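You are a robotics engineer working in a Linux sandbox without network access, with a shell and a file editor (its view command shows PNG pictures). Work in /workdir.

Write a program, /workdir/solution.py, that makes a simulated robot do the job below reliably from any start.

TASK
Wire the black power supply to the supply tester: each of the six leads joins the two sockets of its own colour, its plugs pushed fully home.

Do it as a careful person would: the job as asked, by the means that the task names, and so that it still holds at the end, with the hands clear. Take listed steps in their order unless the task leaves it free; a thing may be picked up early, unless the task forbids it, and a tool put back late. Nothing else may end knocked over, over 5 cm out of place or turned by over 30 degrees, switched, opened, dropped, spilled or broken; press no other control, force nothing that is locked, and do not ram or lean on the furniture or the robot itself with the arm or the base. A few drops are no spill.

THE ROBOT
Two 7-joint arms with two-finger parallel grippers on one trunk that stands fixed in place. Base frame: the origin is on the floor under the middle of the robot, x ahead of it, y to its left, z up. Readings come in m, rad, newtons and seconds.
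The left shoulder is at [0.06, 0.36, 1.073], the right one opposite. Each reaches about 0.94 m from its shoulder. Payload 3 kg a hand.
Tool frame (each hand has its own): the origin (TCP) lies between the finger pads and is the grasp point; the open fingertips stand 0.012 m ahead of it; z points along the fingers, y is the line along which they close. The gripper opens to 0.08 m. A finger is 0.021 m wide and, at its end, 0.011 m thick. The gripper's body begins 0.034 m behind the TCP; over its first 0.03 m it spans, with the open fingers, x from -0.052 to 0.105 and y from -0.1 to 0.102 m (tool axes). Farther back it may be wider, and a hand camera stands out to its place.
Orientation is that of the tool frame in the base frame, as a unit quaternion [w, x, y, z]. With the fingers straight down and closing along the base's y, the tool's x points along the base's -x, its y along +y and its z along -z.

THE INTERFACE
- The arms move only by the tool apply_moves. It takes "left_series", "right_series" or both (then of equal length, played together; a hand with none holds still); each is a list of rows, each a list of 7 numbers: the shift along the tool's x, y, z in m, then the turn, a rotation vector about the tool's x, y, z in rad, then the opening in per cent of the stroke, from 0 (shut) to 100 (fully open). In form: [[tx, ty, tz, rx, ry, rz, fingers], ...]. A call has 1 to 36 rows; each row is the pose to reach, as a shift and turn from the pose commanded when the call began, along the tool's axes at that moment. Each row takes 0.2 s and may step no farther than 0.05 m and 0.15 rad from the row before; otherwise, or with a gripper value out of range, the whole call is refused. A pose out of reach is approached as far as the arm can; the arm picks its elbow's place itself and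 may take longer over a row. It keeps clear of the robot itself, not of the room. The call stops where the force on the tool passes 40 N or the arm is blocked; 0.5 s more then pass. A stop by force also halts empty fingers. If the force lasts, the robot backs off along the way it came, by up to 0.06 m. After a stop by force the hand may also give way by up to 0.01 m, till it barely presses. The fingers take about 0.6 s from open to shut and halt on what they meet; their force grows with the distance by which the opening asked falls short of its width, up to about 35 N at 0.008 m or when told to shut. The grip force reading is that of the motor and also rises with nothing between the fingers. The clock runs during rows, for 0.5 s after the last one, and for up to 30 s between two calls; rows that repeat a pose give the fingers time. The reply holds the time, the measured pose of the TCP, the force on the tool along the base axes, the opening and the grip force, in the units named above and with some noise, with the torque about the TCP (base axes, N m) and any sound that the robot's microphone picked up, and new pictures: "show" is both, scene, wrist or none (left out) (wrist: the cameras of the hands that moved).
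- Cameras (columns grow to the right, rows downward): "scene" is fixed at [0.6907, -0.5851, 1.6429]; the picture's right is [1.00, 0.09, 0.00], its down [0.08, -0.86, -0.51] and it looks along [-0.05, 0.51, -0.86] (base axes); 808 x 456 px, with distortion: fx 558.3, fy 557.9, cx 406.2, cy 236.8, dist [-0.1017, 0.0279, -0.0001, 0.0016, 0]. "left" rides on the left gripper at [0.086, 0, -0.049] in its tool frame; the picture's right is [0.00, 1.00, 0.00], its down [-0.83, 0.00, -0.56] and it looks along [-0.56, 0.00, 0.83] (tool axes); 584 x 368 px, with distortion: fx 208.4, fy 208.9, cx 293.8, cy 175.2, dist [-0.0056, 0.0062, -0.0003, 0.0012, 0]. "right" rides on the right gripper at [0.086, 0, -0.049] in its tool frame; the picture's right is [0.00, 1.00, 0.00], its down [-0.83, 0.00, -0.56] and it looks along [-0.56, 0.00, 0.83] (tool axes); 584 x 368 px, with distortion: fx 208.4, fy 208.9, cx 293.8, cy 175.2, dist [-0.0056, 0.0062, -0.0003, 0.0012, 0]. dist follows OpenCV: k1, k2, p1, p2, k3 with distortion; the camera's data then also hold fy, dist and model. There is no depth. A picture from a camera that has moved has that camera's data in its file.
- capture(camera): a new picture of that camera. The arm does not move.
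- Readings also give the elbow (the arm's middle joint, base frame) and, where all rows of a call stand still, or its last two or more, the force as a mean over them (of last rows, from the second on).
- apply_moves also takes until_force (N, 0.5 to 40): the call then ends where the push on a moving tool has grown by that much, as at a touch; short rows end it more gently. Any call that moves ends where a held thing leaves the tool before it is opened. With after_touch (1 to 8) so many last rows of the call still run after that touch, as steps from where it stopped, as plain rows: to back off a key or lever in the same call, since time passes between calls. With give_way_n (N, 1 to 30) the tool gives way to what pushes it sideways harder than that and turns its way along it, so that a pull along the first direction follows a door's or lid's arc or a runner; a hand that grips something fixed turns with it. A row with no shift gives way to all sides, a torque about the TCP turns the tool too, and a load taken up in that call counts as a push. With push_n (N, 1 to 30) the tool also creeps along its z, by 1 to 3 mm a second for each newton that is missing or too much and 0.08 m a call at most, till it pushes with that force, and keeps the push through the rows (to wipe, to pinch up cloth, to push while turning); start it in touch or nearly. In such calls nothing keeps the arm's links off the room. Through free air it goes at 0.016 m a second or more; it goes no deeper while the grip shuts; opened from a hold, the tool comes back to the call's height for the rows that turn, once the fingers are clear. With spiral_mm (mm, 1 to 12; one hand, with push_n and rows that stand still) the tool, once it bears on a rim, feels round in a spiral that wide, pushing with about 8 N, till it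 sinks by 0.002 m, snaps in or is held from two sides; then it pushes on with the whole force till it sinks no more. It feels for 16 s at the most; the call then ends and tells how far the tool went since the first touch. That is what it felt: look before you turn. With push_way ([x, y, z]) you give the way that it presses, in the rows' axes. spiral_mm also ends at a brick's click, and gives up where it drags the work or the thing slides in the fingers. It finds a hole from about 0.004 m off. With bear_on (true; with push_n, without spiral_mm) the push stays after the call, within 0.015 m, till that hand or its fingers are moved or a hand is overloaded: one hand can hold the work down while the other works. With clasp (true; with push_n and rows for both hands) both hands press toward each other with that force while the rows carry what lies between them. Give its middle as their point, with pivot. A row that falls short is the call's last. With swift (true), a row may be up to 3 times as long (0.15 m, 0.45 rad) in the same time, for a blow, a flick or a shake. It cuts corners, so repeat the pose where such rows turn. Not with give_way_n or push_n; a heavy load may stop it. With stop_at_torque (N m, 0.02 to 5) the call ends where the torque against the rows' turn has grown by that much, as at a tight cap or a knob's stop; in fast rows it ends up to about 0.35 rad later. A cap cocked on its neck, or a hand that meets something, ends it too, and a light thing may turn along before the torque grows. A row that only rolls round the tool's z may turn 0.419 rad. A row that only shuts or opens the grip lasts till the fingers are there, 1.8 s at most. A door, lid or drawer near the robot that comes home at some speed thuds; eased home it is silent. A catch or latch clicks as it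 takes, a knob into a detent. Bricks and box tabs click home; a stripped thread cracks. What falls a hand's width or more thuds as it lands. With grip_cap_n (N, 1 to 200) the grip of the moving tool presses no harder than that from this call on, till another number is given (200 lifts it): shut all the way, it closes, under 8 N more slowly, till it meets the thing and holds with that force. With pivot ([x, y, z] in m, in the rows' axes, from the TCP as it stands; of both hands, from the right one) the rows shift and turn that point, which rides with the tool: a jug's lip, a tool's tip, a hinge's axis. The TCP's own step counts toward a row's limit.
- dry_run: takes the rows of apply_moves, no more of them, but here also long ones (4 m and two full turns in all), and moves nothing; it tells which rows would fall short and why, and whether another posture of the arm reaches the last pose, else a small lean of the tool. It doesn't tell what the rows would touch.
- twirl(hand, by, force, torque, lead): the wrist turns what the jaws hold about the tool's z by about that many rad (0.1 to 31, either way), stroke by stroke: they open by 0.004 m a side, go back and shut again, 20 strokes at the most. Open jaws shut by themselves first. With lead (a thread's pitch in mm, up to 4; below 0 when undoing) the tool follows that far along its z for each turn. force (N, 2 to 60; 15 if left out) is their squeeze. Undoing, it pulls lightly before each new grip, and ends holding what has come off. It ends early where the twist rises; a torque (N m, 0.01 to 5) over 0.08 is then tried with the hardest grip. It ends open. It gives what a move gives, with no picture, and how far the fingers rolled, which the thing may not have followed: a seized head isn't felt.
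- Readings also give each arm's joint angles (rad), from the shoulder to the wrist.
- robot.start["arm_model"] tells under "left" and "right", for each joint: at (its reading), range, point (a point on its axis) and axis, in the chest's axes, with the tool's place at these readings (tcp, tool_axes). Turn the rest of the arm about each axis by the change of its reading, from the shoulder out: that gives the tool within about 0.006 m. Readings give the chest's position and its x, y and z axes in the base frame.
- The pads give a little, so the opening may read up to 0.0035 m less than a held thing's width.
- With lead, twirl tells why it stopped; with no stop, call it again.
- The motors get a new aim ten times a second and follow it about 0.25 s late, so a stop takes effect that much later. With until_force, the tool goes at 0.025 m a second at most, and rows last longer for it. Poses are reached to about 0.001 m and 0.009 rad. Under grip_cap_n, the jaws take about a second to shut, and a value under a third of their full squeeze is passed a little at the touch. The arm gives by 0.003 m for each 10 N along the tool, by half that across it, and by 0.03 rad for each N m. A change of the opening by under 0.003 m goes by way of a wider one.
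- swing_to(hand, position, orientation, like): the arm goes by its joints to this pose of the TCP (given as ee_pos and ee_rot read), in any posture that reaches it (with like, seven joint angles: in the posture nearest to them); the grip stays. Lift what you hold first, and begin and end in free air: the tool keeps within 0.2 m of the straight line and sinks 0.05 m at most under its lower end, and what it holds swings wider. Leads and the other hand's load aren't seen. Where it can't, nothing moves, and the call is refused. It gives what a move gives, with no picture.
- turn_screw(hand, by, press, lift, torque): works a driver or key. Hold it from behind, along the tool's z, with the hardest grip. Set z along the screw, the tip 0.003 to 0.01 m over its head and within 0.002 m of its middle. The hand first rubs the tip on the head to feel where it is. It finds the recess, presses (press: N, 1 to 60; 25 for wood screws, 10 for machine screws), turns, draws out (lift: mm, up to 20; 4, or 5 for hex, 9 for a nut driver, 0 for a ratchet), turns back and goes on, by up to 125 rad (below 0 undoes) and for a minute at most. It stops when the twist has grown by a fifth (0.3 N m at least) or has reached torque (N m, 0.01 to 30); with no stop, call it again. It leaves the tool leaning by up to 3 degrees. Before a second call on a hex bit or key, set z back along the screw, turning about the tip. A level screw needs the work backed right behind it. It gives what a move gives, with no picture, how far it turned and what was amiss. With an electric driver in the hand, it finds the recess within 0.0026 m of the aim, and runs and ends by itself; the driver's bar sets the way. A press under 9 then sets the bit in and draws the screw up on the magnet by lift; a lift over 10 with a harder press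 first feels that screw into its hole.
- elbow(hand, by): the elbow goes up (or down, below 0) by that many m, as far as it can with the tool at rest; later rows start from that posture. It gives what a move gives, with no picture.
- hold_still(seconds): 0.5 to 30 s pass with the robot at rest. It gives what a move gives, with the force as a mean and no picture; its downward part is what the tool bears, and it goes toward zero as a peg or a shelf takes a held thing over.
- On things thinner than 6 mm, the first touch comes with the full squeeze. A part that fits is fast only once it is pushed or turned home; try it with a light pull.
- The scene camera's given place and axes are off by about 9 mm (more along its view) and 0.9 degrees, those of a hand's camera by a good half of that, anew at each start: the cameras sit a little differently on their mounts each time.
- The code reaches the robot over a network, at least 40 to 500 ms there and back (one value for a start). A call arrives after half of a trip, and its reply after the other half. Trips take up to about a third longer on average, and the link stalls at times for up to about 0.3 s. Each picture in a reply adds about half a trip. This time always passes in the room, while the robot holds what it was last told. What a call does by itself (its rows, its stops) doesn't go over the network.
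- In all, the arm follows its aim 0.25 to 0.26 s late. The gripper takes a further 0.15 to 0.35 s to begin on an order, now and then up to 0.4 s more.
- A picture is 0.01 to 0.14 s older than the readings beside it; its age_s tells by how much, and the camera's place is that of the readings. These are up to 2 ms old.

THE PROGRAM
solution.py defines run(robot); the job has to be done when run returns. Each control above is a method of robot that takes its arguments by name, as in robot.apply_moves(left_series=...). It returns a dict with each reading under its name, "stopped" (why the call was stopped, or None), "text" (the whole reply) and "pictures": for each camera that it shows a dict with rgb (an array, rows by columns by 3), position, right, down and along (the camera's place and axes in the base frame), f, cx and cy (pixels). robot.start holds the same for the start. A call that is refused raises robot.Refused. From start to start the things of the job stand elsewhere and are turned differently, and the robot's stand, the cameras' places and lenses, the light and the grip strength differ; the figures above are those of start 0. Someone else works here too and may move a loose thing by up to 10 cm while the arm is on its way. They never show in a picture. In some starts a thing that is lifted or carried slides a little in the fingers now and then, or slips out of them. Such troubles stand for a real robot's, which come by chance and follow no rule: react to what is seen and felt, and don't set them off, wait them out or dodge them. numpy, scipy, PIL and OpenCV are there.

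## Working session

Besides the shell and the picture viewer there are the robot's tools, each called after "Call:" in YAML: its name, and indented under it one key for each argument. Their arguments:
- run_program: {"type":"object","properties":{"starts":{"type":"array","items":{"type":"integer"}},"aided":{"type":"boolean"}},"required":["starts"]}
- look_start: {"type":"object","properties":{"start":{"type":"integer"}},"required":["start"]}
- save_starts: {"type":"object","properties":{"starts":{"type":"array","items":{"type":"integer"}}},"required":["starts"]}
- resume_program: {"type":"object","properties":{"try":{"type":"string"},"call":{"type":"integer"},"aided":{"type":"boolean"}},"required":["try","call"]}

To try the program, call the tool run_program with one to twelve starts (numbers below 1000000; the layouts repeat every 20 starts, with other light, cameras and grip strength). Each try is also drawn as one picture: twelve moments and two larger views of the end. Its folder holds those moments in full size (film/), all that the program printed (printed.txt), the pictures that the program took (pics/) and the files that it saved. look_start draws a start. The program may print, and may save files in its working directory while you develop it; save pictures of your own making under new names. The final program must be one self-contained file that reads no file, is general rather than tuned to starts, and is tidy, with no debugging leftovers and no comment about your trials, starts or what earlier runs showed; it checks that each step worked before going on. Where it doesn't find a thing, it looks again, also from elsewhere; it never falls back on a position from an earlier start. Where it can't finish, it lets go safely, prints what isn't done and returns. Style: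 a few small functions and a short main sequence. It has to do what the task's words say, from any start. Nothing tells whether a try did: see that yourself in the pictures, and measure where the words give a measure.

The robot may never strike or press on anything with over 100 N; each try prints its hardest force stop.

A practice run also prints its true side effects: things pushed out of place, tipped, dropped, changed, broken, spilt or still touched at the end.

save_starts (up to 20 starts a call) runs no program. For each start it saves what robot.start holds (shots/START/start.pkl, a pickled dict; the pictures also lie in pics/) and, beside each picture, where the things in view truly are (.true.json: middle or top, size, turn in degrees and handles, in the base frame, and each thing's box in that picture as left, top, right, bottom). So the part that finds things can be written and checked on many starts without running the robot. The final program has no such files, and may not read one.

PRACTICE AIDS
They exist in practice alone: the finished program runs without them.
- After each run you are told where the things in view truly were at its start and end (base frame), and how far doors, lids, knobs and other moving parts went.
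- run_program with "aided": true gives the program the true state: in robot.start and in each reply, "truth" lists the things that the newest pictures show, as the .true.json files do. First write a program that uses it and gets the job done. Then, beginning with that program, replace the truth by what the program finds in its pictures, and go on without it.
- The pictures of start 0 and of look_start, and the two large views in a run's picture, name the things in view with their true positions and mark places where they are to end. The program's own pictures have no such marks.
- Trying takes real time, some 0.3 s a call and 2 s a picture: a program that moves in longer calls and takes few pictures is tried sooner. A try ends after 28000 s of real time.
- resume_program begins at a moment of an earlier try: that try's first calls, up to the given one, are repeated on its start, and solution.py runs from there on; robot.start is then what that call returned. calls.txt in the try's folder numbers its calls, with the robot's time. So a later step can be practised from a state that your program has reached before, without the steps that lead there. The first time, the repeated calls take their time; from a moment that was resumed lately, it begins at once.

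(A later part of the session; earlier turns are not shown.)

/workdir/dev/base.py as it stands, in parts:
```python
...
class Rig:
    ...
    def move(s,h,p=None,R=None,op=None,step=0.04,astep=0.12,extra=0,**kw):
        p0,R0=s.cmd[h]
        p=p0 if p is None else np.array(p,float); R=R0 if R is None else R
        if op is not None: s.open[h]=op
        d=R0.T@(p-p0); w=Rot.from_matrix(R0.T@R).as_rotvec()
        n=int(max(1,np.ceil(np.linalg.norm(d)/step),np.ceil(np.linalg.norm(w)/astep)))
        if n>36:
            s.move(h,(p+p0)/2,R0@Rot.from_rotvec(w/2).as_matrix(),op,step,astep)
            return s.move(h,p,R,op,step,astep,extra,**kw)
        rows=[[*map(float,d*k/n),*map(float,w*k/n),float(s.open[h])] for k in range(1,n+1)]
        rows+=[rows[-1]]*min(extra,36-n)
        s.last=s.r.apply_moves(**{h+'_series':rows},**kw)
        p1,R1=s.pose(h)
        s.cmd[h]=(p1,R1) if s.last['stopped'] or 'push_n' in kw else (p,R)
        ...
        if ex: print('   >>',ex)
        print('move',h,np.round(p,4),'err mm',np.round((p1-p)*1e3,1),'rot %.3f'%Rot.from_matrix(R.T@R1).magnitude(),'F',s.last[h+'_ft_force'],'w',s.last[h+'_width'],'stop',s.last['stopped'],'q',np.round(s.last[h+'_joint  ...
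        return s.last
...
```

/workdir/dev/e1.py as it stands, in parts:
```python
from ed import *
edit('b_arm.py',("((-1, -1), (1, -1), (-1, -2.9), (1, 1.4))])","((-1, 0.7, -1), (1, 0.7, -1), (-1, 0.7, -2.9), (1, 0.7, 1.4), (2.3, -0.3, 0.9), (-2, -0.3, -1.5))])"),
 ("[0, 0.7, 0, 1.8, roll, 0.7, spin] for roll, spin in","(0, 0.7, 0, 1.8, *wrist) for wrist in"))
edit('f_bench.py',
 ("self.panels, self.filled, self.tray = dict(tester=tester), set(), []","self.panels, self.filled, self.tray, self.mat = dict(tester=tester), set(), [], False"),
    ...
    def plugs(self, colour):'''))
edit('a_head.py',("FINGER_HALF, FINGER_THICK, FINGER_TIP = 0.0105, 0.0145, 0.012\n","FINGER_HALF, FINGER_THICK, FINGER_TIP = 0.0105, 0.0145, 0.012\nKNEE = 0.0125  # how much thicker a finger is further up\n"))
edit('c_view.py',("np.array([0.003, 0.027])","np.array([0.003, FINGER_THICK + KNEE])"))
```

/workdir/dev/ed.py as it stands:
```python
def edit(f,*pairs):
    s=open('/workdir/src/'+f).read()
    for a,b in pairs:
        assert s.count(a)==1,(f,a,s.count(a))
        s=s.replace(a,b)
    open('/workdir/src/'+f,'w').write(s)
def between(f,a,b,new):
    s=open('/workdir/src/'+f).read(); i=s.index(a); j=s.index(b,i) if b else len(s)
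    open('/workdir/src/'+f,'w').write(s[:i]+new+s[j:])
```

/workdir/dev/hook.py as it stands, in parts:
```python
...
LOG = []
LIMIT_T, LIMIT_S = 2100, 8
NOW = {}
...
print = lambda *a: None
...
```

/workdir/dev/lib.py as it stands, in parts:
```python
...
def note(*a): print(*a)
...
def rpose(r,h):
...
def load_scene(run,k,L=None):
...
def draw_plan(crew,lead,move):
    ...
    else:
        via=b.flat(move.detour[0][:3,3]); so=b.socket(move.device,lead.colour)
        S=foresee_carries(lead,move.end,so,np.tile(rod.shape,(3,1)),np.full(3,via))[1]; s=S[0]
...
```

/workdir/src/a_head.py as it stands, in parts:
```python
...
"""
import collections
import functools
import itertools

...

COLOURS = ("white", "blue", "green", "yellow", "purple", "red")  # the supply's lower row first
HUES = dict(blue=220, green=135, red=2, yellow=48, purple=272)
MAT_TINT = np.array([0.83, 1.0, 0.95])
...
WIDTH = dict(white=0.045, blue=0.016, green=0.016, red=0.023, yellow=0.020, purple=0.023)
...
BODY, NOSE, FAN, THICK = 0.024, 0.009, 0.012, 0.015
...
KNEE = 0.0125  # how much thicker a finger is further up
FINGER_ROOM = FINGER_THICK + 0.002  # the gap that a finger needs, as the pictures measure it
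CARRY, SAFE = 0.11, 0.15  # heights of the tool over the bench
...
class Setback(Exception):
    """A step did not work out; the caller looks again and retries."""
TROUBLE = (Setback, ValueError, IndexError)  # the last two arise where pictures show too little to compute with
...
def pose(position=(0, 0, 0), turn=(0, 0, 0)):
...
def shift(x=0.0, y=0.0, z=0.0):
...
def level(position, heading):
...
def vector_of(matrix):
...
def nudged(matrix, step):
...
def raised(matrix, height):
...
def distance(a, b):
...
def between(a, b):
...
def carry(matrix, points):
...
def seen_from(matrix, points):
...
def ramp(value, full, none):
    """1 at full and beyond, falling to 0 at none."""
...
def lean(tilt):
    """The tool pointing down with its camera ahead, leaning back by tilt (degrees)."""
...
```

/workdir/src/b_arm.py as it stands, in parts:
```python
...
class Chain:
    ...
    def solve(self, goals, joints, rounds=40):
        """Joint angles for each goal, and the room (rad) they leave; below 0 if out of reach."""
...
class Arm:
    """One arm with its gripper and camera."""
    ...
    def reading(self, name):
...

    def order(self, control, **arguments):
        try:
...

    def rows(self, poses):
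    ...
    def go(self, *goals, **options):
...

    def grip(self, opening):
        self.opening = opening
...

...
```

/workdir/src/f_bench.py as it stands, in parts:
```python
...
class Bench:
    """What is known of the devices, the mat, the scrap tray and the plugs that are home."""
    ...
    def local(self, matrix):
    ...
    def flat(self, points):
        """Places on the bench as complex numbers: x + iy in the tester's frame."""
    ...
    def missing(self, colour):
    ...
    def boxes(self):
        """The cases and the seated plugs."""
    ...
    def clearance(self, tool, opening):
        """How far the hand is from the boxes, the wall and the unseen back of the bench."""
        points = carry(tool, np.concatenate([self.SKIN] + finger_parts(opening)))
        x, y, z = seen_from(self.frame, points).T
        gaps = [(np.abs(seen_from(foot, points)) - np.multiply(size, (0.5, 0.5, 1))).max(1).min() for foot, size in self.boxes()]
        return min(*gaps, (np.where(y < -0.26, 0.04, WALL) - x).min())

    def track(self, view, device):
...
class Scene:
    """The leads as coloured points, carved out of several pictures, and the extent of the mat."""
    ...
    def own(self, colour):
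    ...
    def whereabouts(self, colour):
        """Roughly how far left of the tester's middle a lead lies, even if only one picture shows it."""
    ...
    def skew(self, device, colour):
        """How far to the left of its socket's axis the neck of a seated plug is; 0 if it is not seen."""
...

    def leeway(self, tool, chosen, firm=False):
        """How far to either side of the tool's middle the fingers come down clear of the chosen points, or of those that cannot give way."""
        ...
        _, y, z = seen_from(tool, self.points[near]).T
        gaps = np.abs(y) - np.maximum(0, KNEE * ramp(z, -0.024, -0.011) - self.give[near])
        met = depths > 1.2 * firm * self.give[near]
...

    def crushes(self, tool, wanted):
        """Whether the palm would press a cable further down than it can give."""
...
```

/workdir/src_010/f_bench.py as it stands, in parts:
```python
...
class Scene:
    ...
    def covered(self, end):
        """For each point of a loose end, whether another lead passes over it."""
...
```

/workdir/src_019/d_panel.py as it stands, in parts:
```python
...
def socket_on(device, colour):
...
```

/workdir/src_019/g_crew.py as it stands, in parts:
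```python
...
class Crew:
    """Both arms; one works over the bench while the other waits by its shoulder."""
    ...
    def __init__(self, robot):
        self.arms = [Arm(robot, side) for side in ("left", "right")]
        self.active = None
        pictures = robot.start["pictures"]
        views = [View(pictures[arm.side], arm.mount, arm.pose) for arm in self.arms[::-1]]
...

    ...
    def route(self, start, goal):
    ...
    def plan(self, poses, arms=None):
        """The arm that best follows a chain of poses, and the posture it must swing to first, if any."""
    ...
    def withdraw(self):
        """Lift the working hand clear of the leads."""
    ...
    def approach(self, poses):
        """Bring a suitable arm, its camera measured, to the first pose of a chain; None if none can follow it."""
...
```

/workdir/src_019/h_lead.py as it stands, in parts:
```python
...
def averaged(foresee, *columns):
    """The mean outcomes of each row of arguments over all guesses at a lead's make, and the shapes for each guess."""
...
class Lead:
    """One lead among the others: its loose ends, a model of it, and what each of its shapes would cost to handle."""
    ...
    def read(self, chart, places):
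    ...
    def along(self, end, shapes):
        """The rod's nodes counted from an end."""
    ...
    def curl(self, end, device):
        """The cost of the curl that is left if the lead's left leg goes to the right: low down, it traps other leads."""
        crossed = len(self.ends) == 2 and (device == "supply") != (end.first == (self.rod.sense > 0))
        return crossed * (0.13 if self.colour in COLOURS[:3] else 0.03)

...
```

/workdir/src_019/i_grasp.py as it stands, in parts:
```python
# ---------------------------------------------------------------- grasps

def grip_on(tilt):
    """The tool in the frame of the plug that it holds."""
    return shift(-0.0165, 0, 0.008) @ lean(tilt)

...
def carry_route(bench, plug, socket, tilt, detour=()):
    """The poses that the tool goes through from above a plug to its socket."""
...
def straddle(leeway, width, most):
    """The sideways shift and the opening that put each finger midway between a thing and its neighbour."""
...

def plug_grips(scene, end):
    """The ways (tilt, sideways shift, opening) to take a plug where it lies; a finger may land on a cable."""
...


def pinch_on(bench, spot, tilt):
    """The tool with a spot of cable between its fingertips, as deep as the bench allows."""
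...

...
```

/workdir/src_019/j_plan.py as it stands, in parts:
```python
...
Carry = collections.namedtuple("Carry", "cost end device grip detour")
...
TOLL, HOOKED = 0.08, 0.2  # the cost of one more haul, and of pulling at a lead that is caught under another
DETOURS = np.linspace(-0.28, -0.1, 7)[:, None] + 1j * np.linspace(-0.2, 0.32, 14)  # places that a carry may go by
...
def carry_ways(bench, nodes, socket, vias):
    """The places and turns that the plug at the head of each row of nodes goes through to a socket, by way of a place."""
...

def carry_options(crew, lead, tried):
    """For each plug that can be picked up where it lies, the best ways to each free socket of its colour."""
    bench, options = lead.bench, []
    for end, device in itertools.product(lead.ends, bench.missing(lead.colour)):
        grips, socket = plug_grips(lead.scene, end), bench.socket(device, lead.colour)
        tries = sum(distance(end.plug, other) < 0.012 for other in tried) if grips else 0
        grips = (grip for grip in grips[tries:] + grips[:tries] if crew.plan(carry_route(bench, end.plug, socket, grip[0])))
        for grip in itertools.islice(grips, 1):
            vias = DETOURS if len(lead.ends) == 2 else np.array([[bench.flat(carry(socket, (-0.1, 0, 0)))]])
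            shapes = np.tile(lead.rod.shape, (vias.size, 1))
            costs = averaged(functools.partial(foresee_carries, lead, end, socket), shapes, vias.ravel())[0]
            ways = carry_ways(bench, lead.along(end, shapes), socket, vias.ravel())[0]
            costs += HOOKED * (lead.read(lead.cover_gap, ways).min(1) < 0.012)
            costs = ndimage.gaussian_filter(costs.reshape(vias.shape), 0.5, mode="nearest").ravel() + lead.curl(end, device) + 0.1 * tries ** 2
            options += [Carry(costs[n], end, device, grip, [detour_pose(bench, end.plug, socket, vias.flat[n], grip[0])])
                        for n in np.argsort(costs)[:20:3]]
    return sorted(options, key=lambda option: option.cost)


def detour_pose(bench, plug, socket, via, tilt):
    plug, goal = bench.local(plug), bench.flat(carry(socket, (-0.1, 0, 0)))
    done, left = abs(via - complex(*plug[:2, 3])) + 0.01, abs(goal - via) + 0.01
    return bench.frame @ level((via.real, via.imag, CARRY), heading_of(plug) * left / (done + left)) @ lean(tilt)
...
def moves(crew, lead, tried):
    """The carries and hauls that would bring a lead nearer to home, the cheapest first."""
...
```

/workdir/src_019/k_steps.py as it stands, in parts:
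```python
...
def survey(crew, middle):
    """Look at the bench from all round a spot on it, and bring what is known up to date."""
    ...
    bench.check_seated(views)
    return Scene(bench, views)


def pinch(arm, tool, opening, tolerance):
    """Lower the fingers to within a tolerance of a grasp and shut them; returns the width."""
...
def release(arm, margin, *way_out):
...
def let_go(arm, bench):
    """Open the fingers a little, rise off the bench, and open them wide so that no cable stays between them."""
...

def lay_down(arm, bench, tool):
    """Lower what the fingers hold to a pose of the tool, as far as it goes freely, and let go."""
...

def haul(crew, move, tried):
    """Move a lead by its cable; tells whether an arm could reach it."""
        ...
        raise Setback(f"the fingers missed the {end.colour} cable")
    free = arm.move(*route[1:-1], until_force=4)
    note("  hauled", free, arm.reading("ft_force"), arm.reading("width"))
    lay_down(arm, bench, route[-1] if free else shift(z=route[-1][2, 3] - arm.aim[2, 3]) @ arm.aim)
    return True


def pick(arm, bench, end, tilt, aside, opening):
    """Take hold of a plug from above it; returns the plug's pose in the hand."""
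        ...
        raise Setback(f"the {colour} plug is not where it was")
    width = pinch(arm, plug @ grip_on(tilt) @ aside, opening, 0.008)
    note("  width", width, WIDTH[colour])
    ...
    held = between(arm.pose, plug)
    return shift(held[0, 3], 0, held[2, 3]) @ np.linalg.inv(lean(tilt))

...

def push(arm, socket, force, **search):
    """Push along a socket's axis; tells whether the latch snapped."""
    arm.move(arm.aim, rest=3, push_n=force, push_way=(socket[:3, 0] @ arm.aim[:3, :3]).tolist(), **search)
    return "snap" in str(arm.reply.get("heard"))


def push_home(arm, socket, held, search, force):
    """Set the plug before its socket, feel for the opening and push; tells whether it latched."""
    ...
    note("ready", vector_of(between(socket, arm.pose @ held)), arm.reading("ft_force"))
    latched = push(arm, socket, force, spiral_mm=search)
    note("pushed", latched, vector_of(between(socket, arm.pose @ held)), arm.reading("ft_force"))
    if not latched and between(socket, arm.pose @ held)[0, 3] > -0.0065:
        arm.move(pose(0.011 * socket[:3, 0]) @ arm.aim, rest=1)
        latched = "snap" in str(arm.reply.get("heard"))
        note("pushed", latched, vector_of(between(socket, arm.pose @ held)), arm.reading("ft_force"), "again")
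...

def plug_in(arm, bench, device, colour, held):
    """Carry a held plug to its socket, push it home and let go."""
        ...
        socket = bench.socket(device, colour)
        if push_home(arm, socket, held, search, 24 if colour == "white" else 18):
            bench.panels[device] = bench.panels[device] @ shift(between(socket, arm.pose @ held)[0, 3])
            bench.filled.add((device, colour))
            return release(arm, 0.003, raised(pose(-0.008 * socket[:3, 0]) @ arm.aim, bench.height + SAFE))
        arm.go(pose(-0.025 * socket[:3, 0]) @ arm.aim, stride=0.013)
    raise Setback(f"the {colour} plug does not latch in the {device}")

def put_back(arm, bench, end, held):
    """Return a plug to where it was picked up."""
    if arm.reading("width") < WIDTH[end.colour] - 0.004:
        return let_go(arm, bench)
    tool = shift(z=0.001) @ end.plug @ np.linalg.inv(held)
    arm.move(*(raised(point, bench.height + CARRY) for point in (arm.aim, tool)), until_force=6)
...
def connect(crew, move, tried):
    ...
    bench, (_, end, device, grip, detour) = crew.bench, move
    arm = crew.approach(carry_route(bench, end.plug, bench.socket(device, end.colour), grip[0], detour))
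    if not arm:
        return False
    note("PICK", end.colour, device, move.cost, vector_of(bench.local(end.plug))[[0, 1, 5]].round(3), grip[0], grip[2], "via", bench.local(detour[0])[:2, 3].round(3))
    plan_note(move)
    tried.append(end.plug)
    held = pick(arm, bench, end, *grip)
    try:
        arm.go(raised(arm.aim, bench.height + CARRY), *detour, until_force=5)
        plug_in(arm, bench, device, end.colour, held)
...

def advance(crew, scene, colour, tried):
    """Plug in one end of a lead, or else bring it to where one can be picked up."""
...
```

```bash
cd /workdir/dev; cat > e2.py <<'E'
from ed import *
edit('f_bench.py',("def leeway(self, tool, chosen, firm=False):","def leeway(self, tool, chosen, firm=False, knee=KNEE):"),
 ("np.maximum(0, KNEE * ramp(z","np.maximum(0, knee * ramp(z"))
between('i_grasp.py','def plug_grips','def pinch_on','''def plug_grips(scene, colour, plug):
    """The ways to take a plug where it is, the cheapest first; a finger may land on a cable, or at a cost brush a stiff one."""
    half, grips = WIDTH[colour] / 2, []
    x, y, _ = seen_from(plug, scene.points).T
    wanted = scene.own(colour) & (np.abs(y) < half + 0.006) & (-0.07 < x) & (x < NOSE + 0.005)
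    for tilt in (30, 35, 40):
        tool = plug @ grip_on(tilt)
        leeway = scene.leeway(tool, ~wanted, knee=0)
        aside, opening = straddle(leeway, 2 * half, 0.006)
        tips, knees = (scene.leeway(tool, ~wanted, True, knee).min() - half - FINGER_ROOM for knee in (0, KNEE))
        note("  grips", tilt, leeway - half, tips, knees, scene.crushes(tool, wanted), scene.bench.clearance(tool @ aside, opening))
        clear = scene.bench.clearance(tool @ aside, opening) > 0.002 and not scene.crushes(tool, wanted)
        if clear and tips > 0 and leeway.min() > half + 0.005:
            grips.append(Grip(0.5 * ramp(knees, -0.008, -0.001), tilt, aside, opening))
    return sorted(grips, key=lambda grip: grip.cost)


''')
edit('i_grasp.py',("# ---------------------------------------------------------------- grasps\n","""# ---------------------------------------------------------------- grasps

Grip = collections.namedtuple("Grip", "cost tilt aside opening")

"""))
between('j_plan.py','def carry_options','def detour_pose','''def carry_options(crew, lead, tried):
    """For each plug that can be picked up where it lies, the best ways to each free socket of its colour."""
    bench, options = lead.bench, []
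    free = [end for end in lead.ends if end.plug is not None and not end.covered[:9].any()]
    for end, device in itertools.product(free, bench.missing(lead.colour)):
        grips, socket = plug_grips(lead.scene, lead.colour, end.plug), bench.socket(device, lead.colour)
        tries = sum(distance(end.plug, other) < 0.012 for other in tried)
        grips = (grip for grip in grips[tries:] + grips[:tries] if crew.plan(carry_route(bench, end.plug, socket, grip.tilt)))
        for grip in itertools.islice(grips, 1):
            vias = DETOURS if len(lead.ends) == 2 else np.array([[bench.flat(carry(socket, (-0.1, 0, 0)))]])
            shapes = np.tile(lead.rod.shape, (vias.size, 1))
            costs = averaged(functools.partial(foresee_carries, lead, end, socket), shapes, vias.ravel())[0]
            ways = carry_ways(bench, lead.along(end, shapes), socket, vias.ravel())[0]
            costs += HOOKED * (lead.read(lead.cover_gap, ways).min(1) < 0.012)
            costs = ndimage.gaussian_filter(costs.reshape(vias.shape), 0.5, mode="nearest").ravel()
            costs += grip.cost + lead.curl(end, device) + 0.1 * tries ** 2
            options += [Carry(costs[n], end, device, grip, detour_pose(bench, end.plug, socket, vias.flat[n], grip.tilt))
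                        for n in np.argsort(costs)[:20:3]]
    return sorted(options, key=lambda option: option.cost)


''')
edit('k_steps.py',
 ("""    free = arm.move(*route[1:-1], until_force=4)
""","""    free = arm.move(*route[1:-1], until_force=tug(tried))
"""),
 ("def haul(crew, move, tried):",'''def tug(tried):
    """The pull (N) at which to give up moving a lead: little at first, as it may be caught on one that is home."""
    return min(2.4 + 0.2 * len(tried), 4.5)


def haul(crew, move, tried):'''),
 ("def pick(arm, bench, end, tilt, aside, opening):","def pick(arm, bench, end, grip):"),
 ("pinch(arm, plug @ grip_on(tilt) @ aside, opening, 0.008)","pinch(arm, plug @ grip_on(grip.tilt) @ grip.aside, grip.opening, 0.008)"),
 ("@ np.linalg.inv(lean(tilt))","@ np.linalg.inv(lean(grip.tilt))"),
 ("grip[0], detour))","grip.tilt, [detour]))"),
 ('grip[0], grip[2], "via", bench.local(detour[0])[:2, 3].round(3))','grip.tilt, grip.cost, "via", bench.local(detour)[:2, 3].round(3))'),
 ("held = pick(arm, bench, end, *grip)","held = pick(arm, bench, end, grip)"),
 ("*detour, until_force=5)","detour, until_force=tug(tried) + 0.5)"),
 ("put_back(arm, bench, end, held)\n        raise","put_back(arm, bench, end.colour, end.plug, held)\n        raise"),
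 ('''def put_back(arm, bench, end, held):
    """Return a plug to where it was picked up."""
    if arm.reading("width") < WIDTH[end.colour] - 0.004:''','''def put_back(arm, bench, colour, plug, held):
    """Lay the plug in the hand down on the bench."""
    if arm.reading("width") < WIDTH[colour] - 0.004:'''),
 ("shift(z=0.001) @ end.plug @","shift(z=0.001) @ plug @"),
 ('''def push(arm, socket, force, **search):
    """Push along a socket's axis; tells whether the latch snapped."""
    arm.move(arm.aim, rest=3, push_n=force, push_way=(socket[:3, 0] @ arm.aim[:3, :3]).tolist(), **search)
    return "snap" in str(arm.reply.get("heard"))


def push_home(arm, socket, held, search, force):''','''def push(arm, socket, colour, goals, **search):
    """Push along a socket's axis while the tool goes through the goals."""
    way = socket[:3, 0] @ arm.aim[:3, :3]
    arm.move(*goals, rest=3, push_n=24 if colour == "white" else 18, push_way=way.tolist(), **search)


def push_home(arm, socket, colour, held, search):'''),
 ("    latched = push(arm, socket, force, spiral_mm=search)\n","    push(arm, socket, colour, [arm.aim], spiral_mm=search)\n    latched = arm.heard(\"snap\")\n"),
 ("""latched = "snap" in str(arm.reply.get("heard"))""","""latched = arm.heard("snap")"""),
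 ("""push_home(arm, socket, held, search, 24 if colour == "white" else 18)""","push_home(arm, socket, colour, held, search)"),
 ("""            return release(arm, 0.003, raised(pose(-0.008 * socket[:3, 0]) @ arm.aim, bench.height + SAFE))
""","""            return leave(arm, bench, socket)
"""),
 ("def plug_in(arm, bench, device, colour, held):",'''def leave(arm, bench, socket):
    release(arm, 0.003, raised(pose(-0.008 * socket[:3, 0]) @ arm.aim, bench.height + SAFE))


def plug_in(arm, bench, device, colour, held):'''),
)
edit('b_arm.py',("    def order(self, control",'''    def heard(self, sound):
        return sound in str(self.reply.get("heard"))

    def order(self, control'''))
edit('g_crew.py',("        self.active = None\n","        self.active = self.scene = None\n"))
between('k_steps.py','def advance',None,'''def straighten(crew, device, colour, skew, draw):
    """Rock a cocked plug home, having tried first to draw it out if asked to; tells whether a hand could get at it."""
    bench, socket = crew.bench, crew.bench.socket(device, colour)
    plug = socket @ shift(-0.002, skew / 2)
    grips = plug_grips(crew.scene, colour, plug, seated=True)
    arm = grips and crew.approach(carry_route(bench, plug, socket, grips[0].tilt))
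    note("RESEAT", device, colour, skew, draw, bool(grips), bool(arm))
    if not arm:
        return False
    width = pinch(arm, plug @ grip_on(grips[0].tilt), WIDTH[colour] + 0.016, 0.004)
    if draw:
        arm.move(pose(-0.014 * socket[:3, 0]) @ arm.aim, stride=0.004, rest=1)
    note("  RESEAT", width, arm.heard("pop"), arm.reading("ft_force"), vector_of(between(socket, arm.pose @ np.linalg.inv(grip_on(grips[0].tilt)))))
    if not arm.heard("pop"):
        push(arm, socket, colour, [socket @ level((0, 0, 0), turn) @ between(socket, arm.aim) for turn in np.sign(skew) * np.array([0, 0.07, -0.04, 0.07, 0])], stride=0.002)
        note("  RESEAT pushed", arm.reading("ft_force"), vector_of(between(socket, arm.pose @ np.linalg.inv(grip_on(grips[0].tilt)))))
        leave(arm, bench, socket)
        return True
    bench.filled.remove((device, colour))
    arm.move(pose(-0.012 * socket[:3, 0]) @ arm.aim)
    deliver(arm, bench, device, colour, np.linalg.inv(grip_on(grips[0].tilt)), bench.panels[device] @ shift(-0.07, socket_on(device, colour)[1, 3], THICK / 2))
    return True


def inspect(crew, repairs):
    """Look along both panels and set right the plugs that a tug at their leads has cocked."""
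    for middle in (0.2, -0.03):
        for _ in range(5):
            try:
                scene = survey(crew, middle)
                skews = {place: scene.skew(*place) for place in sorted(crew.bench.filled) if repairs[place] < 3}
                note("SKEWS", {place[0][0] + place[1][0]: round(float(skew) * 1000, 1) for place, skew in skews.items()})
                for place in (place for place in skews if abs(skews[place]) > 0.004):
                    repairs[place] += 1
                    if straighten(crew, *place, skews[place], repairs[place] > 1):
                        break
                else:
                    break
            except TROUBLE as setback:
                recover(crew, setback)


def recover(crew, setback):
    note("SETBACK", setback, "" if isinstance(setback, Setback) else _tb.format_exc()[-500:])
    print(f"Trying again: {setback}.")
    crew.withdraw()


def advance(crew, colour, tried, setbacks):
    """Look at a lead; plug in one of its ends, or else bring it to where one can be picked up."""
    for _ in range(2):
        middle = crew.scene.whereabouts(colour) if crew.scene else 0.25
        scene = survey(crew, 0.6 * middle + 0.08 * np.sin(2 * setbacks))
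        if abs(scene.whereabouts(colour) - middle) < 0.12:
            break
    lead = Lead(scene, colour)
    note("ENDS", colour, [(end.first, end.plug is not None, seen_from(crew.bench.frame, end.trail[0])[:2].round(3).tolist(), "".join(".#"[int(c)] for c in end.covered)) for end in lead.ends])
    for move in moves(crew, lead, tried):
        if move.cost > 0.9 + 0.4 * setbacks:
            raise Setback(f"no good way shows to get at the {colour} lead")
        if (connect if isinstance(move, Carry) else haul)(crew, move, tried):
            return
    raise Setback(f"no arm can get at the {colour} lead")


def wire(crew, colours, attempts, tried):
    """Work on leads in their order until they are in; one that takes many attempts has to wait for the others."""
    setbacks = 0
    while setbacks < 16 and (waiting := [colour for colour in colours if crew.bench.missing(colour) and attempts[colour] < 30]):
        colour = min(waiting, key=lambda colour: (colour in UPPER, attempts[colour] // 12))
        attempts[colour] += 1
        try:
            advance(crew, colour, tried[colour], setbacks)
            setbacks = 0
        except TROUBLE as setback:
            recover(crew, setback)
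            setbacks += 1


def run(robot):
    try:
        crew = Crew(robot)
    except Setback as setback:
        return print(f"Nothing is wired: {setback}.")
    attempts, repairs, tried = collections.Counter(), collections.Counter(), collections.defaultdict(list)
    for colours in (LOWER, COLOURS, COLOURS, COLOURS):
        if any(crew.bench.missing(colour) for colour in colours):
            wire(crew, colours, attempts, tried)
            inspect(crew, repairs)
    crew.withdraw()
    note("DONE", len(crew.bench.filled), [(colour, crew.bench.missing(colour)) for colour in COLOURS if crew.bench.missing(colour)])
    for colour in COLOURS:
        for device in crew.bench.missing(colour):
            print(f"Not done: the {colour} lead is not plugged into the {device}.")
''')
edit('a_head.py',('''COLOURS = ("white", "blue", "green", "yellow", "purple", "red")  # the supply's lower row first
''','''LOWER, UPPER = ("white", "blue", "green"), ("yellow", "purple", "red")  # the supply's rows; the upper bars the lower
COLOURS = LOWER + UPPER
'''))
edit('h_lead.py',("self.colour in COLOURS[:3]","self.colour in LOWER"))
edit('k_steps.py',("    return Scene(bench, views)\n","    crew.scene = Scene(bench, views)\n    return crew.scene\n"))
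E
python e2.py; sed -i 's/move.detour\[0\]/move.detour/' lib.py; sed -n '/^def plug_in/,/^def straighten/p' ../src/k_steps.py
```

```text
def plug_in(arm, bench, device, colour, held):
    """Carry a held plug to its socket, push it home and let go."""
    for tolerance, search in ((0.004, 4), (0.002, 6)):
        sighting = sighting_pose(bench, bench.socket(device, colour))
        view = arm.look(raised(arm.aim, bench.height + CARRY), sighting, until_force=5)
        note("sight", arm.reading("ft_force"), arm.reading("width"))
        held = check_hold(view, colour, held, tolerance)
        if not bench.track(view, device):
            raise Setback(f"the {device}'s sockets cannot be made out")
        socket = bench.socket(device, colour)
        if push_home(arm, socket, colour, held, search):
            bench.panels[device] = bench.panels[device] @ shift(between(socket, arm.pose @ held)[0, 3])
            bench.filled.add((device, colour))
            return leave(arm, bench, socket)
        arm.go(pose(-0.025 * socket[:3, 0]) @ arm.aim, stride=0.013)
    raise Setback(f"the {colour} plug does not latch in the {device}")


def put_back(arm, bench, colour, plug, held):
    """Lay the plug in the hand down on the bench."""
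    if arm.reading("width") < WIDTH[colour] - 0.004:
        return let_go(arm, bench)
    tool = shift(z=0.001) @ plug @ np.linalg.inv(held)
    arm.move(*(raised(point, bench.height + CARRY) for point in (arm.aim, tool)), until_force=6)
    lay_down(arm, bench, tool)


def connect(crew, move, tried):
    """Pick up a plug and plug it in; tells whether an arm could reach it."""
    bench, (_, end, device, grip, detour) = crew.bench, move
    arm = crew.approach(carry_route(bench, end.plug, bench.socket(device, end.colour), grip.tilt, [detour]))
    if not arm:
        return False
    note("PICK", end.colour, device, move.cost, vector_of(bench.local(end.plug))[[0, 1, 5]].round(3), grip.tilt, grip.cost, "via", bench.local(detour)[:2, 3].round(3))
    plan_note(move)
    tried.append(end.plug)
    held = pick(arm, bench, end, grip)
    try:
        arm.go(raised(arm.aim, bench.height + CARRY), detour, until_force=tug(tried) + 0.5)
        plug_in(arm, bench, device, end.colour, held)
    except TROUBLE:
        put_back(arm, bench, end.colour, end.plug, held)
        raise
    return True


def straighten(crew, device, colour, skew, draw):
```

```bash
cd /workdir/dev; cat > e3.py <<'E'
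from ed import *
edit('a_head.py',("import collections\n","import collections\nimport contextlib\n"))
edit('f_bench.py',("""        gaps = [(np.abs(seen_from(foot, points)) - np.multiply(size, (0.5, 0.5, 1))).max(1).min() for foot, size in self.boxes()]
""","""        gaps = [(np.abs(seen_from(foot, points)) - np.multiply(size, (0.5, 0.5, 1))).max(1).min()
                for foot, size in self.boxes() if distance(foot @ shift(z=size[2]), tool) > 0.011]
"""),('"""How far the hand is from the boxes, the wall and the unseen back of the bench."""','"""How far the hand is from the wall, the unseen back of the bench and the boxes, but for a plug that it grasps."""'))
edit('b_arm.py',("    def grip(self, opening):",'''    def relax(self):
        """Give way to the force on the tool."""
        self.move(pose(0.0002 * self.reading("ft_force")) @ self.aim)
        self.aim = self.pose

    def grip(self, opening):'''))
between('k_steps.py','def put_back','def connect','''@contextlib.contextmanager
def holding(arm, bench, colour, held, refuge):
    """If anything goes wrong meanwhile, lay the plug in the hand down at a refuge on the bench."""
    try:
        yield
    except TROUBLE:
        tool = shift(z=0.001) @ refuge @ np.linalg.inv(held)
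        if arm.reading("width") > WIDTH[colour] - 0.004:
            arm.move(*(raised(point, bench.height + CARRY) for point in (arm.aim, tool)), until_force=6)
            lower(arm, tool)
        let_go(arm, bench)
        raise


''')
between('k_steps.py','def lay_down','def tug','''def lower(arm, tool):
    """Bring what the fingers hold down to a pose of the tool, as far as it goes freely."""
    if not arm.move(tool, until_force=4):
        arm.move(shift(z=tool[2, 3] - arm.aim[2, 3]) @ arm.aim, until_force=4)


''')
edit('k_steps.py',("""    lay_down(arm, bench, route[-1] if free else shift(z=route[-1][2, 3] - arm.aim[2, 3]) @ arm.aim)
""","""    lower(arm, route[-1] if free else shift(z=route[-1][2, 3] - arm.aim[2, 3]) @ arm.aim)
    let_go(arm, bench)
"""),("""    try:
        arm.go(raised(arm.aim, bench.height + CARRY), detour, until_force=tug(tried) + 0.5)
        plug_in(arm, bench, device, end.colour, held)
    except TROUBLE:
        put_back(arm, bench, end.colour, end.plug, held)
        raise
""","""    with holding(arm, bench, end.colour, held, end.plug):
        arm.go(raised(arm.aim, bench.height + CARRY), detour, until_force=tug(tried) + 0.5)
        plug_in(arm, bench, device, end.colour, held)
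"""))
between('k_steps.py','def straighten','def inspect','''def straighten(crew, device, colour, skew, draw):
    """Rock a cocked plug home, or draw it out and plug it in anew; tells whether a hand could get at it."""
    bench, socket = crew.bench, crew.bench.socket(device, colour)
    plug = socket @ shift(-0.002, np.clip(skew / 2, -0.005, 0.005))
    grip = next(iter(plug_grips(crew.scene, colour, plug)), None)
    arm = grip and crew.approach(carry_route(bench, plug, socket, grip.tilt))
    note("RESEAT", device, colour, skew, draw, bool(grip), bool(arm))
    if not arm:
        return False
    held = np.linalg.inv(grip_on(grip.tilt))
    width = pinch(arm, plug @ grip_on(grip.tilt) @ grip.aside, grip.opening, 0.004)
    if draw:
        arm.move(pose(-0.014 * socket[:3, 0]) @ arm.aim, stride=0.004, rest=1)
    note("  RESEAT", width, arm.heard("pop"), arm.reading("ft_force"), vector_of(between(socket, arm.pose @ held)))
    if arm.heard("pop"):
        bench.filled.remove((device, colour))
        with holding(arm, bench, colour, held, shift(z=bench.height + THICK / 2 - socket[2, 3]) @ socket @ shift(-0.07)):
            arm.go(pose(-0.012 * socket[:3, 0]) @ arm.aim)
            plug_in(arm, bench, device, colour, held)
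    else:
        turns = np.sign(skew) * np.array([0, 0.07, -0.04, 0.07, 0])
        push(arm, socket, colour, [socket @ level((0, 0, 0), turn) @ between(socket, arm.aim) for turn in turns], stride=0.002)
        note("  RESEAT pushed", arm.reading("ft_force"), vector_of(between(socket, arm.pose @ held)))
        arm.relax()
        leave(arm, bench, socket)
    return True


''')
E
python e3.py; cat > t47.py <<'E'
from lib import *
import lib
lib.note=lambda *a:None
for a in sys.argv[1:]:
    run,k=a.split(':'); crew,sc=load_scene(run,int(k)); b=crew.bench; out=[]
    for d,c in sorted(b.filled):
        s=sc.skew(d,c); so=b.socket(d,c); plug=so@shift(-.002,np.clip(s/2,-.005,.005)); g=plug_grips(sc,c,plug)
        out.append('%s%s %.1f %s'%(d[0],c[0],s*1000,[(round(float(g[0].cost),1),g[0].tilt,round(float(g[0].opening-WIDTH[c]),3),bool(crew.plan(carry_route(b,plug,so,g[0].tilt))))] if g else '-'))
    print(a,' | '.join(out))
E
timeout 550 python t47.py 019_start0:7 019_start0:9 019_start0:17 019_start6:15 019_start6:17 019_start6:24 019_start5:25 019_start8:-1 2>&1 | tail -30; timeout 200 python pl.py 019_start0:3:blue 019_start5:23:red | cut -c1-200
```

```text
019_start0:7 sb 0.0 [(0.0, 30, 0.012, True)] | sg 0.0 [(0.0, 30, 0.012, True)] | sw 0.0 [(0.0, 30, 0.012, True)] | tb 1.2 [(0.0, 30, 0.01, True)] | tg 1.2 [(0.0, 30, 0.012, True)] | tw 6.8 [(0.0, 30, 0.012, True)]
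019_start0:9 sb 0.0 [(0.0, 30, 0.012, True)] | sg 0.0 [(0.0, 30, 0.012, True)] | sw 0.0 [(0.0, 30, 0.012, True)] | tb 1.5 - | tg 1.5 [(0.0, 30, 0.012, True)] | tw 7.7 [(0.0, 30, 0.012, True)] | ty 1.0 [(0.0, 30, 0.008, True)]
019_start0:17 sb 0.0 - | sg 0.0 - | sp 0.0 [(0.0, 30, 0.012, True)] | sw 0.0 [(0.0, 40, 0.012, True)] | sy 0.0 [(0.0, 30, 0.012, True)] | tb 0.8 [(0.0, 30, 0.007, True)] | tg 3.6 [(0.0, 30, 0.006, True)] | tp 0.8 [(0.0, 30, 0.01, True)] | tr 0.0 [(0.0, 30, 0.005, True)] | tw 6.9 [(0.0, 30, 0.012, True)] | ty 4.1 [(0.0, 30, 0.006, True)]
019_start6:15 sb 0.0 - | sg 0.0 [(0.0, 30, 0.012, True)] | sw 0.0 [(0.0, 30, 0.012, True)] | tb 0.6 [(0.0, 30, 0.012, True)] | tg 4.3 [(0.0, 30, 0.012, True)] | tw 1.2 [(0.0, 30, 0.011, True)]
019_start6:17 sb 0.0 - | sg 0.0 [(0.0, 30, 0.012, True)] | sw 0.0 [(0.0, 30, 0.012, True)] | tb 0.9 [(0.0, 30, 0.01, True)] | tg 4.5 [(0.0, 30, 0.012, True)] | tw 0.8 [(0.0, 30, 0.011, True)] | ty 0.2 [(0.0, 30, 0.008, True)]
019_start6:24 sb 1.1 - | sg -2.7 - | sp -0.3 [(0.0, 30, 0.01, True)] | sr -2.7 [(0.0, 30, 0.007, True)] | sw -5.2 - | sy 0.3 [(0.0, 30, 0.011, True)] | tb 0.5 - | tg 0.0 - | tp 0.0 [(0.0, 30, 0.012, True)] | tr -0.2 - | tw 0.5 [(0.0, 30, 0.009, True)] | ty 0.9 -
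019_start5:25 sb -1.2 - | sg -1.4 - | sw -0.3 - | sy -11.1 [(0.0, 30, 0.012, True)] | tb -1.4 - | tg 1.2 [(0.0, 30, 0.012, True)] | tp 0.0 [(0.0, 30, 0.012, True)] | tw 0.3 [(0.0, 30, 0.009, True)] | ty 0.9 -
019_start8:-1 sb -0.6 - | sg -1.1 - | sp -0.1 [(0.0, 30, 0.011, True)] | sr 0.2 [(0.0, 30, 0.008, True)] | sw -0.2 - | sy -0.2 [(0.0, 30, 0.01, True)] | tb 2.2 - | tg 0.0 - | tp 0.0 [(0.0, 40, 0.012, True)] | tr 0.0 [(0.0, 35, 0.008, True)] | tw 1.0 [(0.0, 40, 0.008, True)] | ty 1.1 -
019_start0:3:blue blue carries [('s1', 0.448)] ['..........###...####..............................'] Carry 0.448  t 1.0 8.2
019_start5:23:red red carries [] ['##...##.........##................', '#....#########....................'] Haul 0.49 19 t 7.2 11.7
```

```bash
cd /workdir/dev; cat > e4.py <<'E'
from ed import *
edit('k_steps.py',("""    if draw:
        arm.move(pose(-0.014""","""    arm.go(pose(-between(socket, arm.pose @ held)[1, 3] * socket[:3, 1]) @ arm.aim)
    if draw:
        arm.move(pose(-0.014"""))
E
python e4.py; sed -i 's/LIMIT_T, LIMIT_S = 2100, 8/LIMIT_T, LIMIT_S = 2600, 14/' hook.py; sed -i 's/SCENE\\|HAUL/SCENE\\|RESEAT\\|SKEWS\\|HAUL/' s; cd ..; dev/mk; python -m pyflakes solution.py 2>/dev/null | head; python - <<'E'
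import ast,builtins
src=open('/workdir/solution.py').read(); t=ast.parse(src)
names={n.id for n in ast.walk(t) if isinstance(n,ast.Name) and isinstance(n.ctx,ast.Load)}
defs={n.id for n in ast.walk(t) if isinstance(n,ast.Name) and not isinstance(n.ctx,ast.Load)}|{n.name for n in ast.walk(t) if isinstance(n,(ast.FunctionDef,ast.ClassDef,ast.ExceptHandler))}|{a.arg for a in ast.walk(t) if isinstance(a,ast.arg)}|{(a.asname or a.name) for a in ast.walk(t) if isinstance(a,ast.alias)}|set(dir(builtins))
print(names-defs)
E
```

```text
set()
```

```bash
cd /workdir/dev; cat > smoke.py <<'E'
from lib import *
import lib, traceback as _t
lib._tb=_t
lib.note=lambda *a: print(*[np.round(x,3) if isinstance(x,(np.ndarray,float)) else x for x in a]) if a[0].strip().split()[0] in ('RESEAT','SETBACK','PICK','HAUL','DONE','SKEWS','pushed') else None
run_,k=sys.argv[1].split(':'); crew,sc=load_scene(run_,int(k)); POP=[0]
class Mock:
    Refused=KeyError
    def __init__(s,st): s.r=dict(st); s.r['stopped']=None
    def put(s,h,P): s.r[h+'_ee_pos']=P[:3,3]; s.r[h+'_ee_rot']=np.roll(Rotation.from_matrix(P[:3,:3]).as_quat(),1)
    def apply_moves(s,left_series=None,right_series=None,**kw):
        h='left' if left_series else 'right'; rows=np.array(left_series or right_series); assert len(rows)<=36
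        d=np.diff(np.r_[[np.zeros(7)],rows],axis=0); assert np.linalg.norm(d[:,:3],axis=1).max()<=.05
        s.put(h,nudged(rpose(s.r,h),rows[-1,:6])); s.r[h+'_width']=max(rows[-1,6]*.0008,s.w)
        s.r['heard']='snap' if 'spiral_mm' in kw else 'pop' if POP[0] else None
        a=[a for a in crew.arms if a.side==h][0]; s.r[h+'_joint angles']=a.chain.solve(rpose(s.r,h)[None],np.array([s.r[h+'_joint angles']]))[0][0]
        return dict(s.r)
    def swing_to(s,hand,position,orientation,like): s.r[hand+'_ee_pos']=position; s.r[hand+'_ee_rot']=orientation; s.r[hand+'_joint angles']=like; return dict(s.r)
m=Mock(crew.arms[0].reply); m.w=.0443
for a in crew.arms: a.robot=m; a.calibrated=True
def look(self,*g,**o):
    if g: self.go(*g,**o)
    return sc.views[1]
Arm.look=look
def sv(crew,middle): crew.scene=sc; return sc
lib.survey=sv; lib.check_hold=lambda v,c,h,t:h; Bench.track=lambda *a:True
rep=collections.Counter(); inspect(crew,rep); POP[0]=1; inspect(crew,collections.Counter({('tester','white'):2})); POP[0]=0
m.w=.0195; wire(crew,('yellow',),collections.Counter(yellow=27),collections.defaultdict(list))
m.w=.0035; wire(crew,('red',),collections.Counter(red=28),collections.defaultdict(list))
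E
timeout 550 python smoke.py 019_start0:7 2>&1 | cut -c1-200 | tail -50
```

```text
SKEWS {'sb': 0.0, 'sg': 0.0, 'sw': 0.0, 'tb': 1.2, 'tg': 1.2, 'tw': 6.8}
RESEAT tester white 0.007 False True True
  RESEAT 0.044 False [ 0.8  0.6 -0.5] [-0.002  0.     0.    -0.     0.    -0.   ]
  RESEAT pushed [ 0.8  0.6 -0.5] [-0.002  0.     0.    -0.     0.    -0.   ]
SKEWS {'sb': 0.0, 'sg': 0.0, 'sw': 0.0, 'tb': 1.2, 'tg': 1.2, 'tw': 6.8}
RESEAT tester white 0.007 True True True
  RESEAT 0.044 False [ 0.8  0.6 -0.5] [-0.016  0.     0.    -0.     0.    -0.   ]
  RESEAT pushed [ 0.8  0.6 -0.5] [-0.016  0.     0.    -0.     0.    -0.   ]
SKEWS {'sb': 0.0, 'sg': 0.0, 'sw': 0.0, 'tb': 1.2, 'tg': 1.2, 'tw': 6.8}
RESEAT tester white 0.007 True True True
  RESEAT 0.044 False [ 0.8  0.6 -0.5] [-0.016  0.     0.    -0.     0.    -0.   ]
  RESEAT pushed [ 0.8  0.6 -0.5] [-0.016  0.     0.    -0.     0.    -0.   ]
SKEWS {'sb': 0.0, 'sg': 0.0, 'sw': 0.0, 'tb': 1.2, 'tg': 1.2}
SKEWS {'sb': 0.0, 'sg': 0.0, 'sw': 0.0, 'tb': 1.2, 'tg': 1.2}
SKEWS {'sb': 0.0, 'sg': 0.0, 'sw': 0.0, 'tb': 1.2, 'tg': 1.2, 'tw': 6.8}
RESEAT tester white 0.007 True True True
  RESEAT 0.044 True [ 0.8  0.6 -0.5] [-0.016  0.     0.    -0.     0.    -0.   ]
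pushed True [-0.013  0.     0.    -0.     0.     0.   ] [ 0.8  0.6 -0.5]
SKEWS {'sb': 0.0, 'sg': 0.0, 'sw': 0.0, 'tb': 1.4, 'tg': 2.7}
SKEWS {'sb': 0.0, 'sg': 0.0, 'sw': 0.0, 'tb': 1.4, 'tg': 2.7}
HAUL yellow 9 0.394 [-0.134 -0.035  0.163] to [-0.261 -0.124  1.202] lift 0.014
SETBACK the fingers missed the yellow cable 
Trying again: the fingers missed the yellow cable.
HAUL yellow 23 0.351 [-0.233 -0.102  0.279] to [-0.264 -0.239 -0.27 ] lift 0.012
SETBACK the fingers missed the yellow cable 
Trying again: the fingers missed the yellow cable.
HAUL yellow 15 0.435 [-0.181 -0.042  0.17 ] to [-0.289 -0.162  1.08 ] lift 0.012
SETBACK the fingers missed the yellow cable 
Trying again: the fingers missed the yellow cable.
SETBACK no good way shows to get at the red lead 
Trying again: no good way shows to get at the red lead.
HAUL red 29 1.009 [-0.241  0.15  -1.293] to [-0.297 -0.097 -0.11 ] lift 0.016
SETBACK the red cable is no longer where it was 
Trying again: the red cable is no longer where it was.
```

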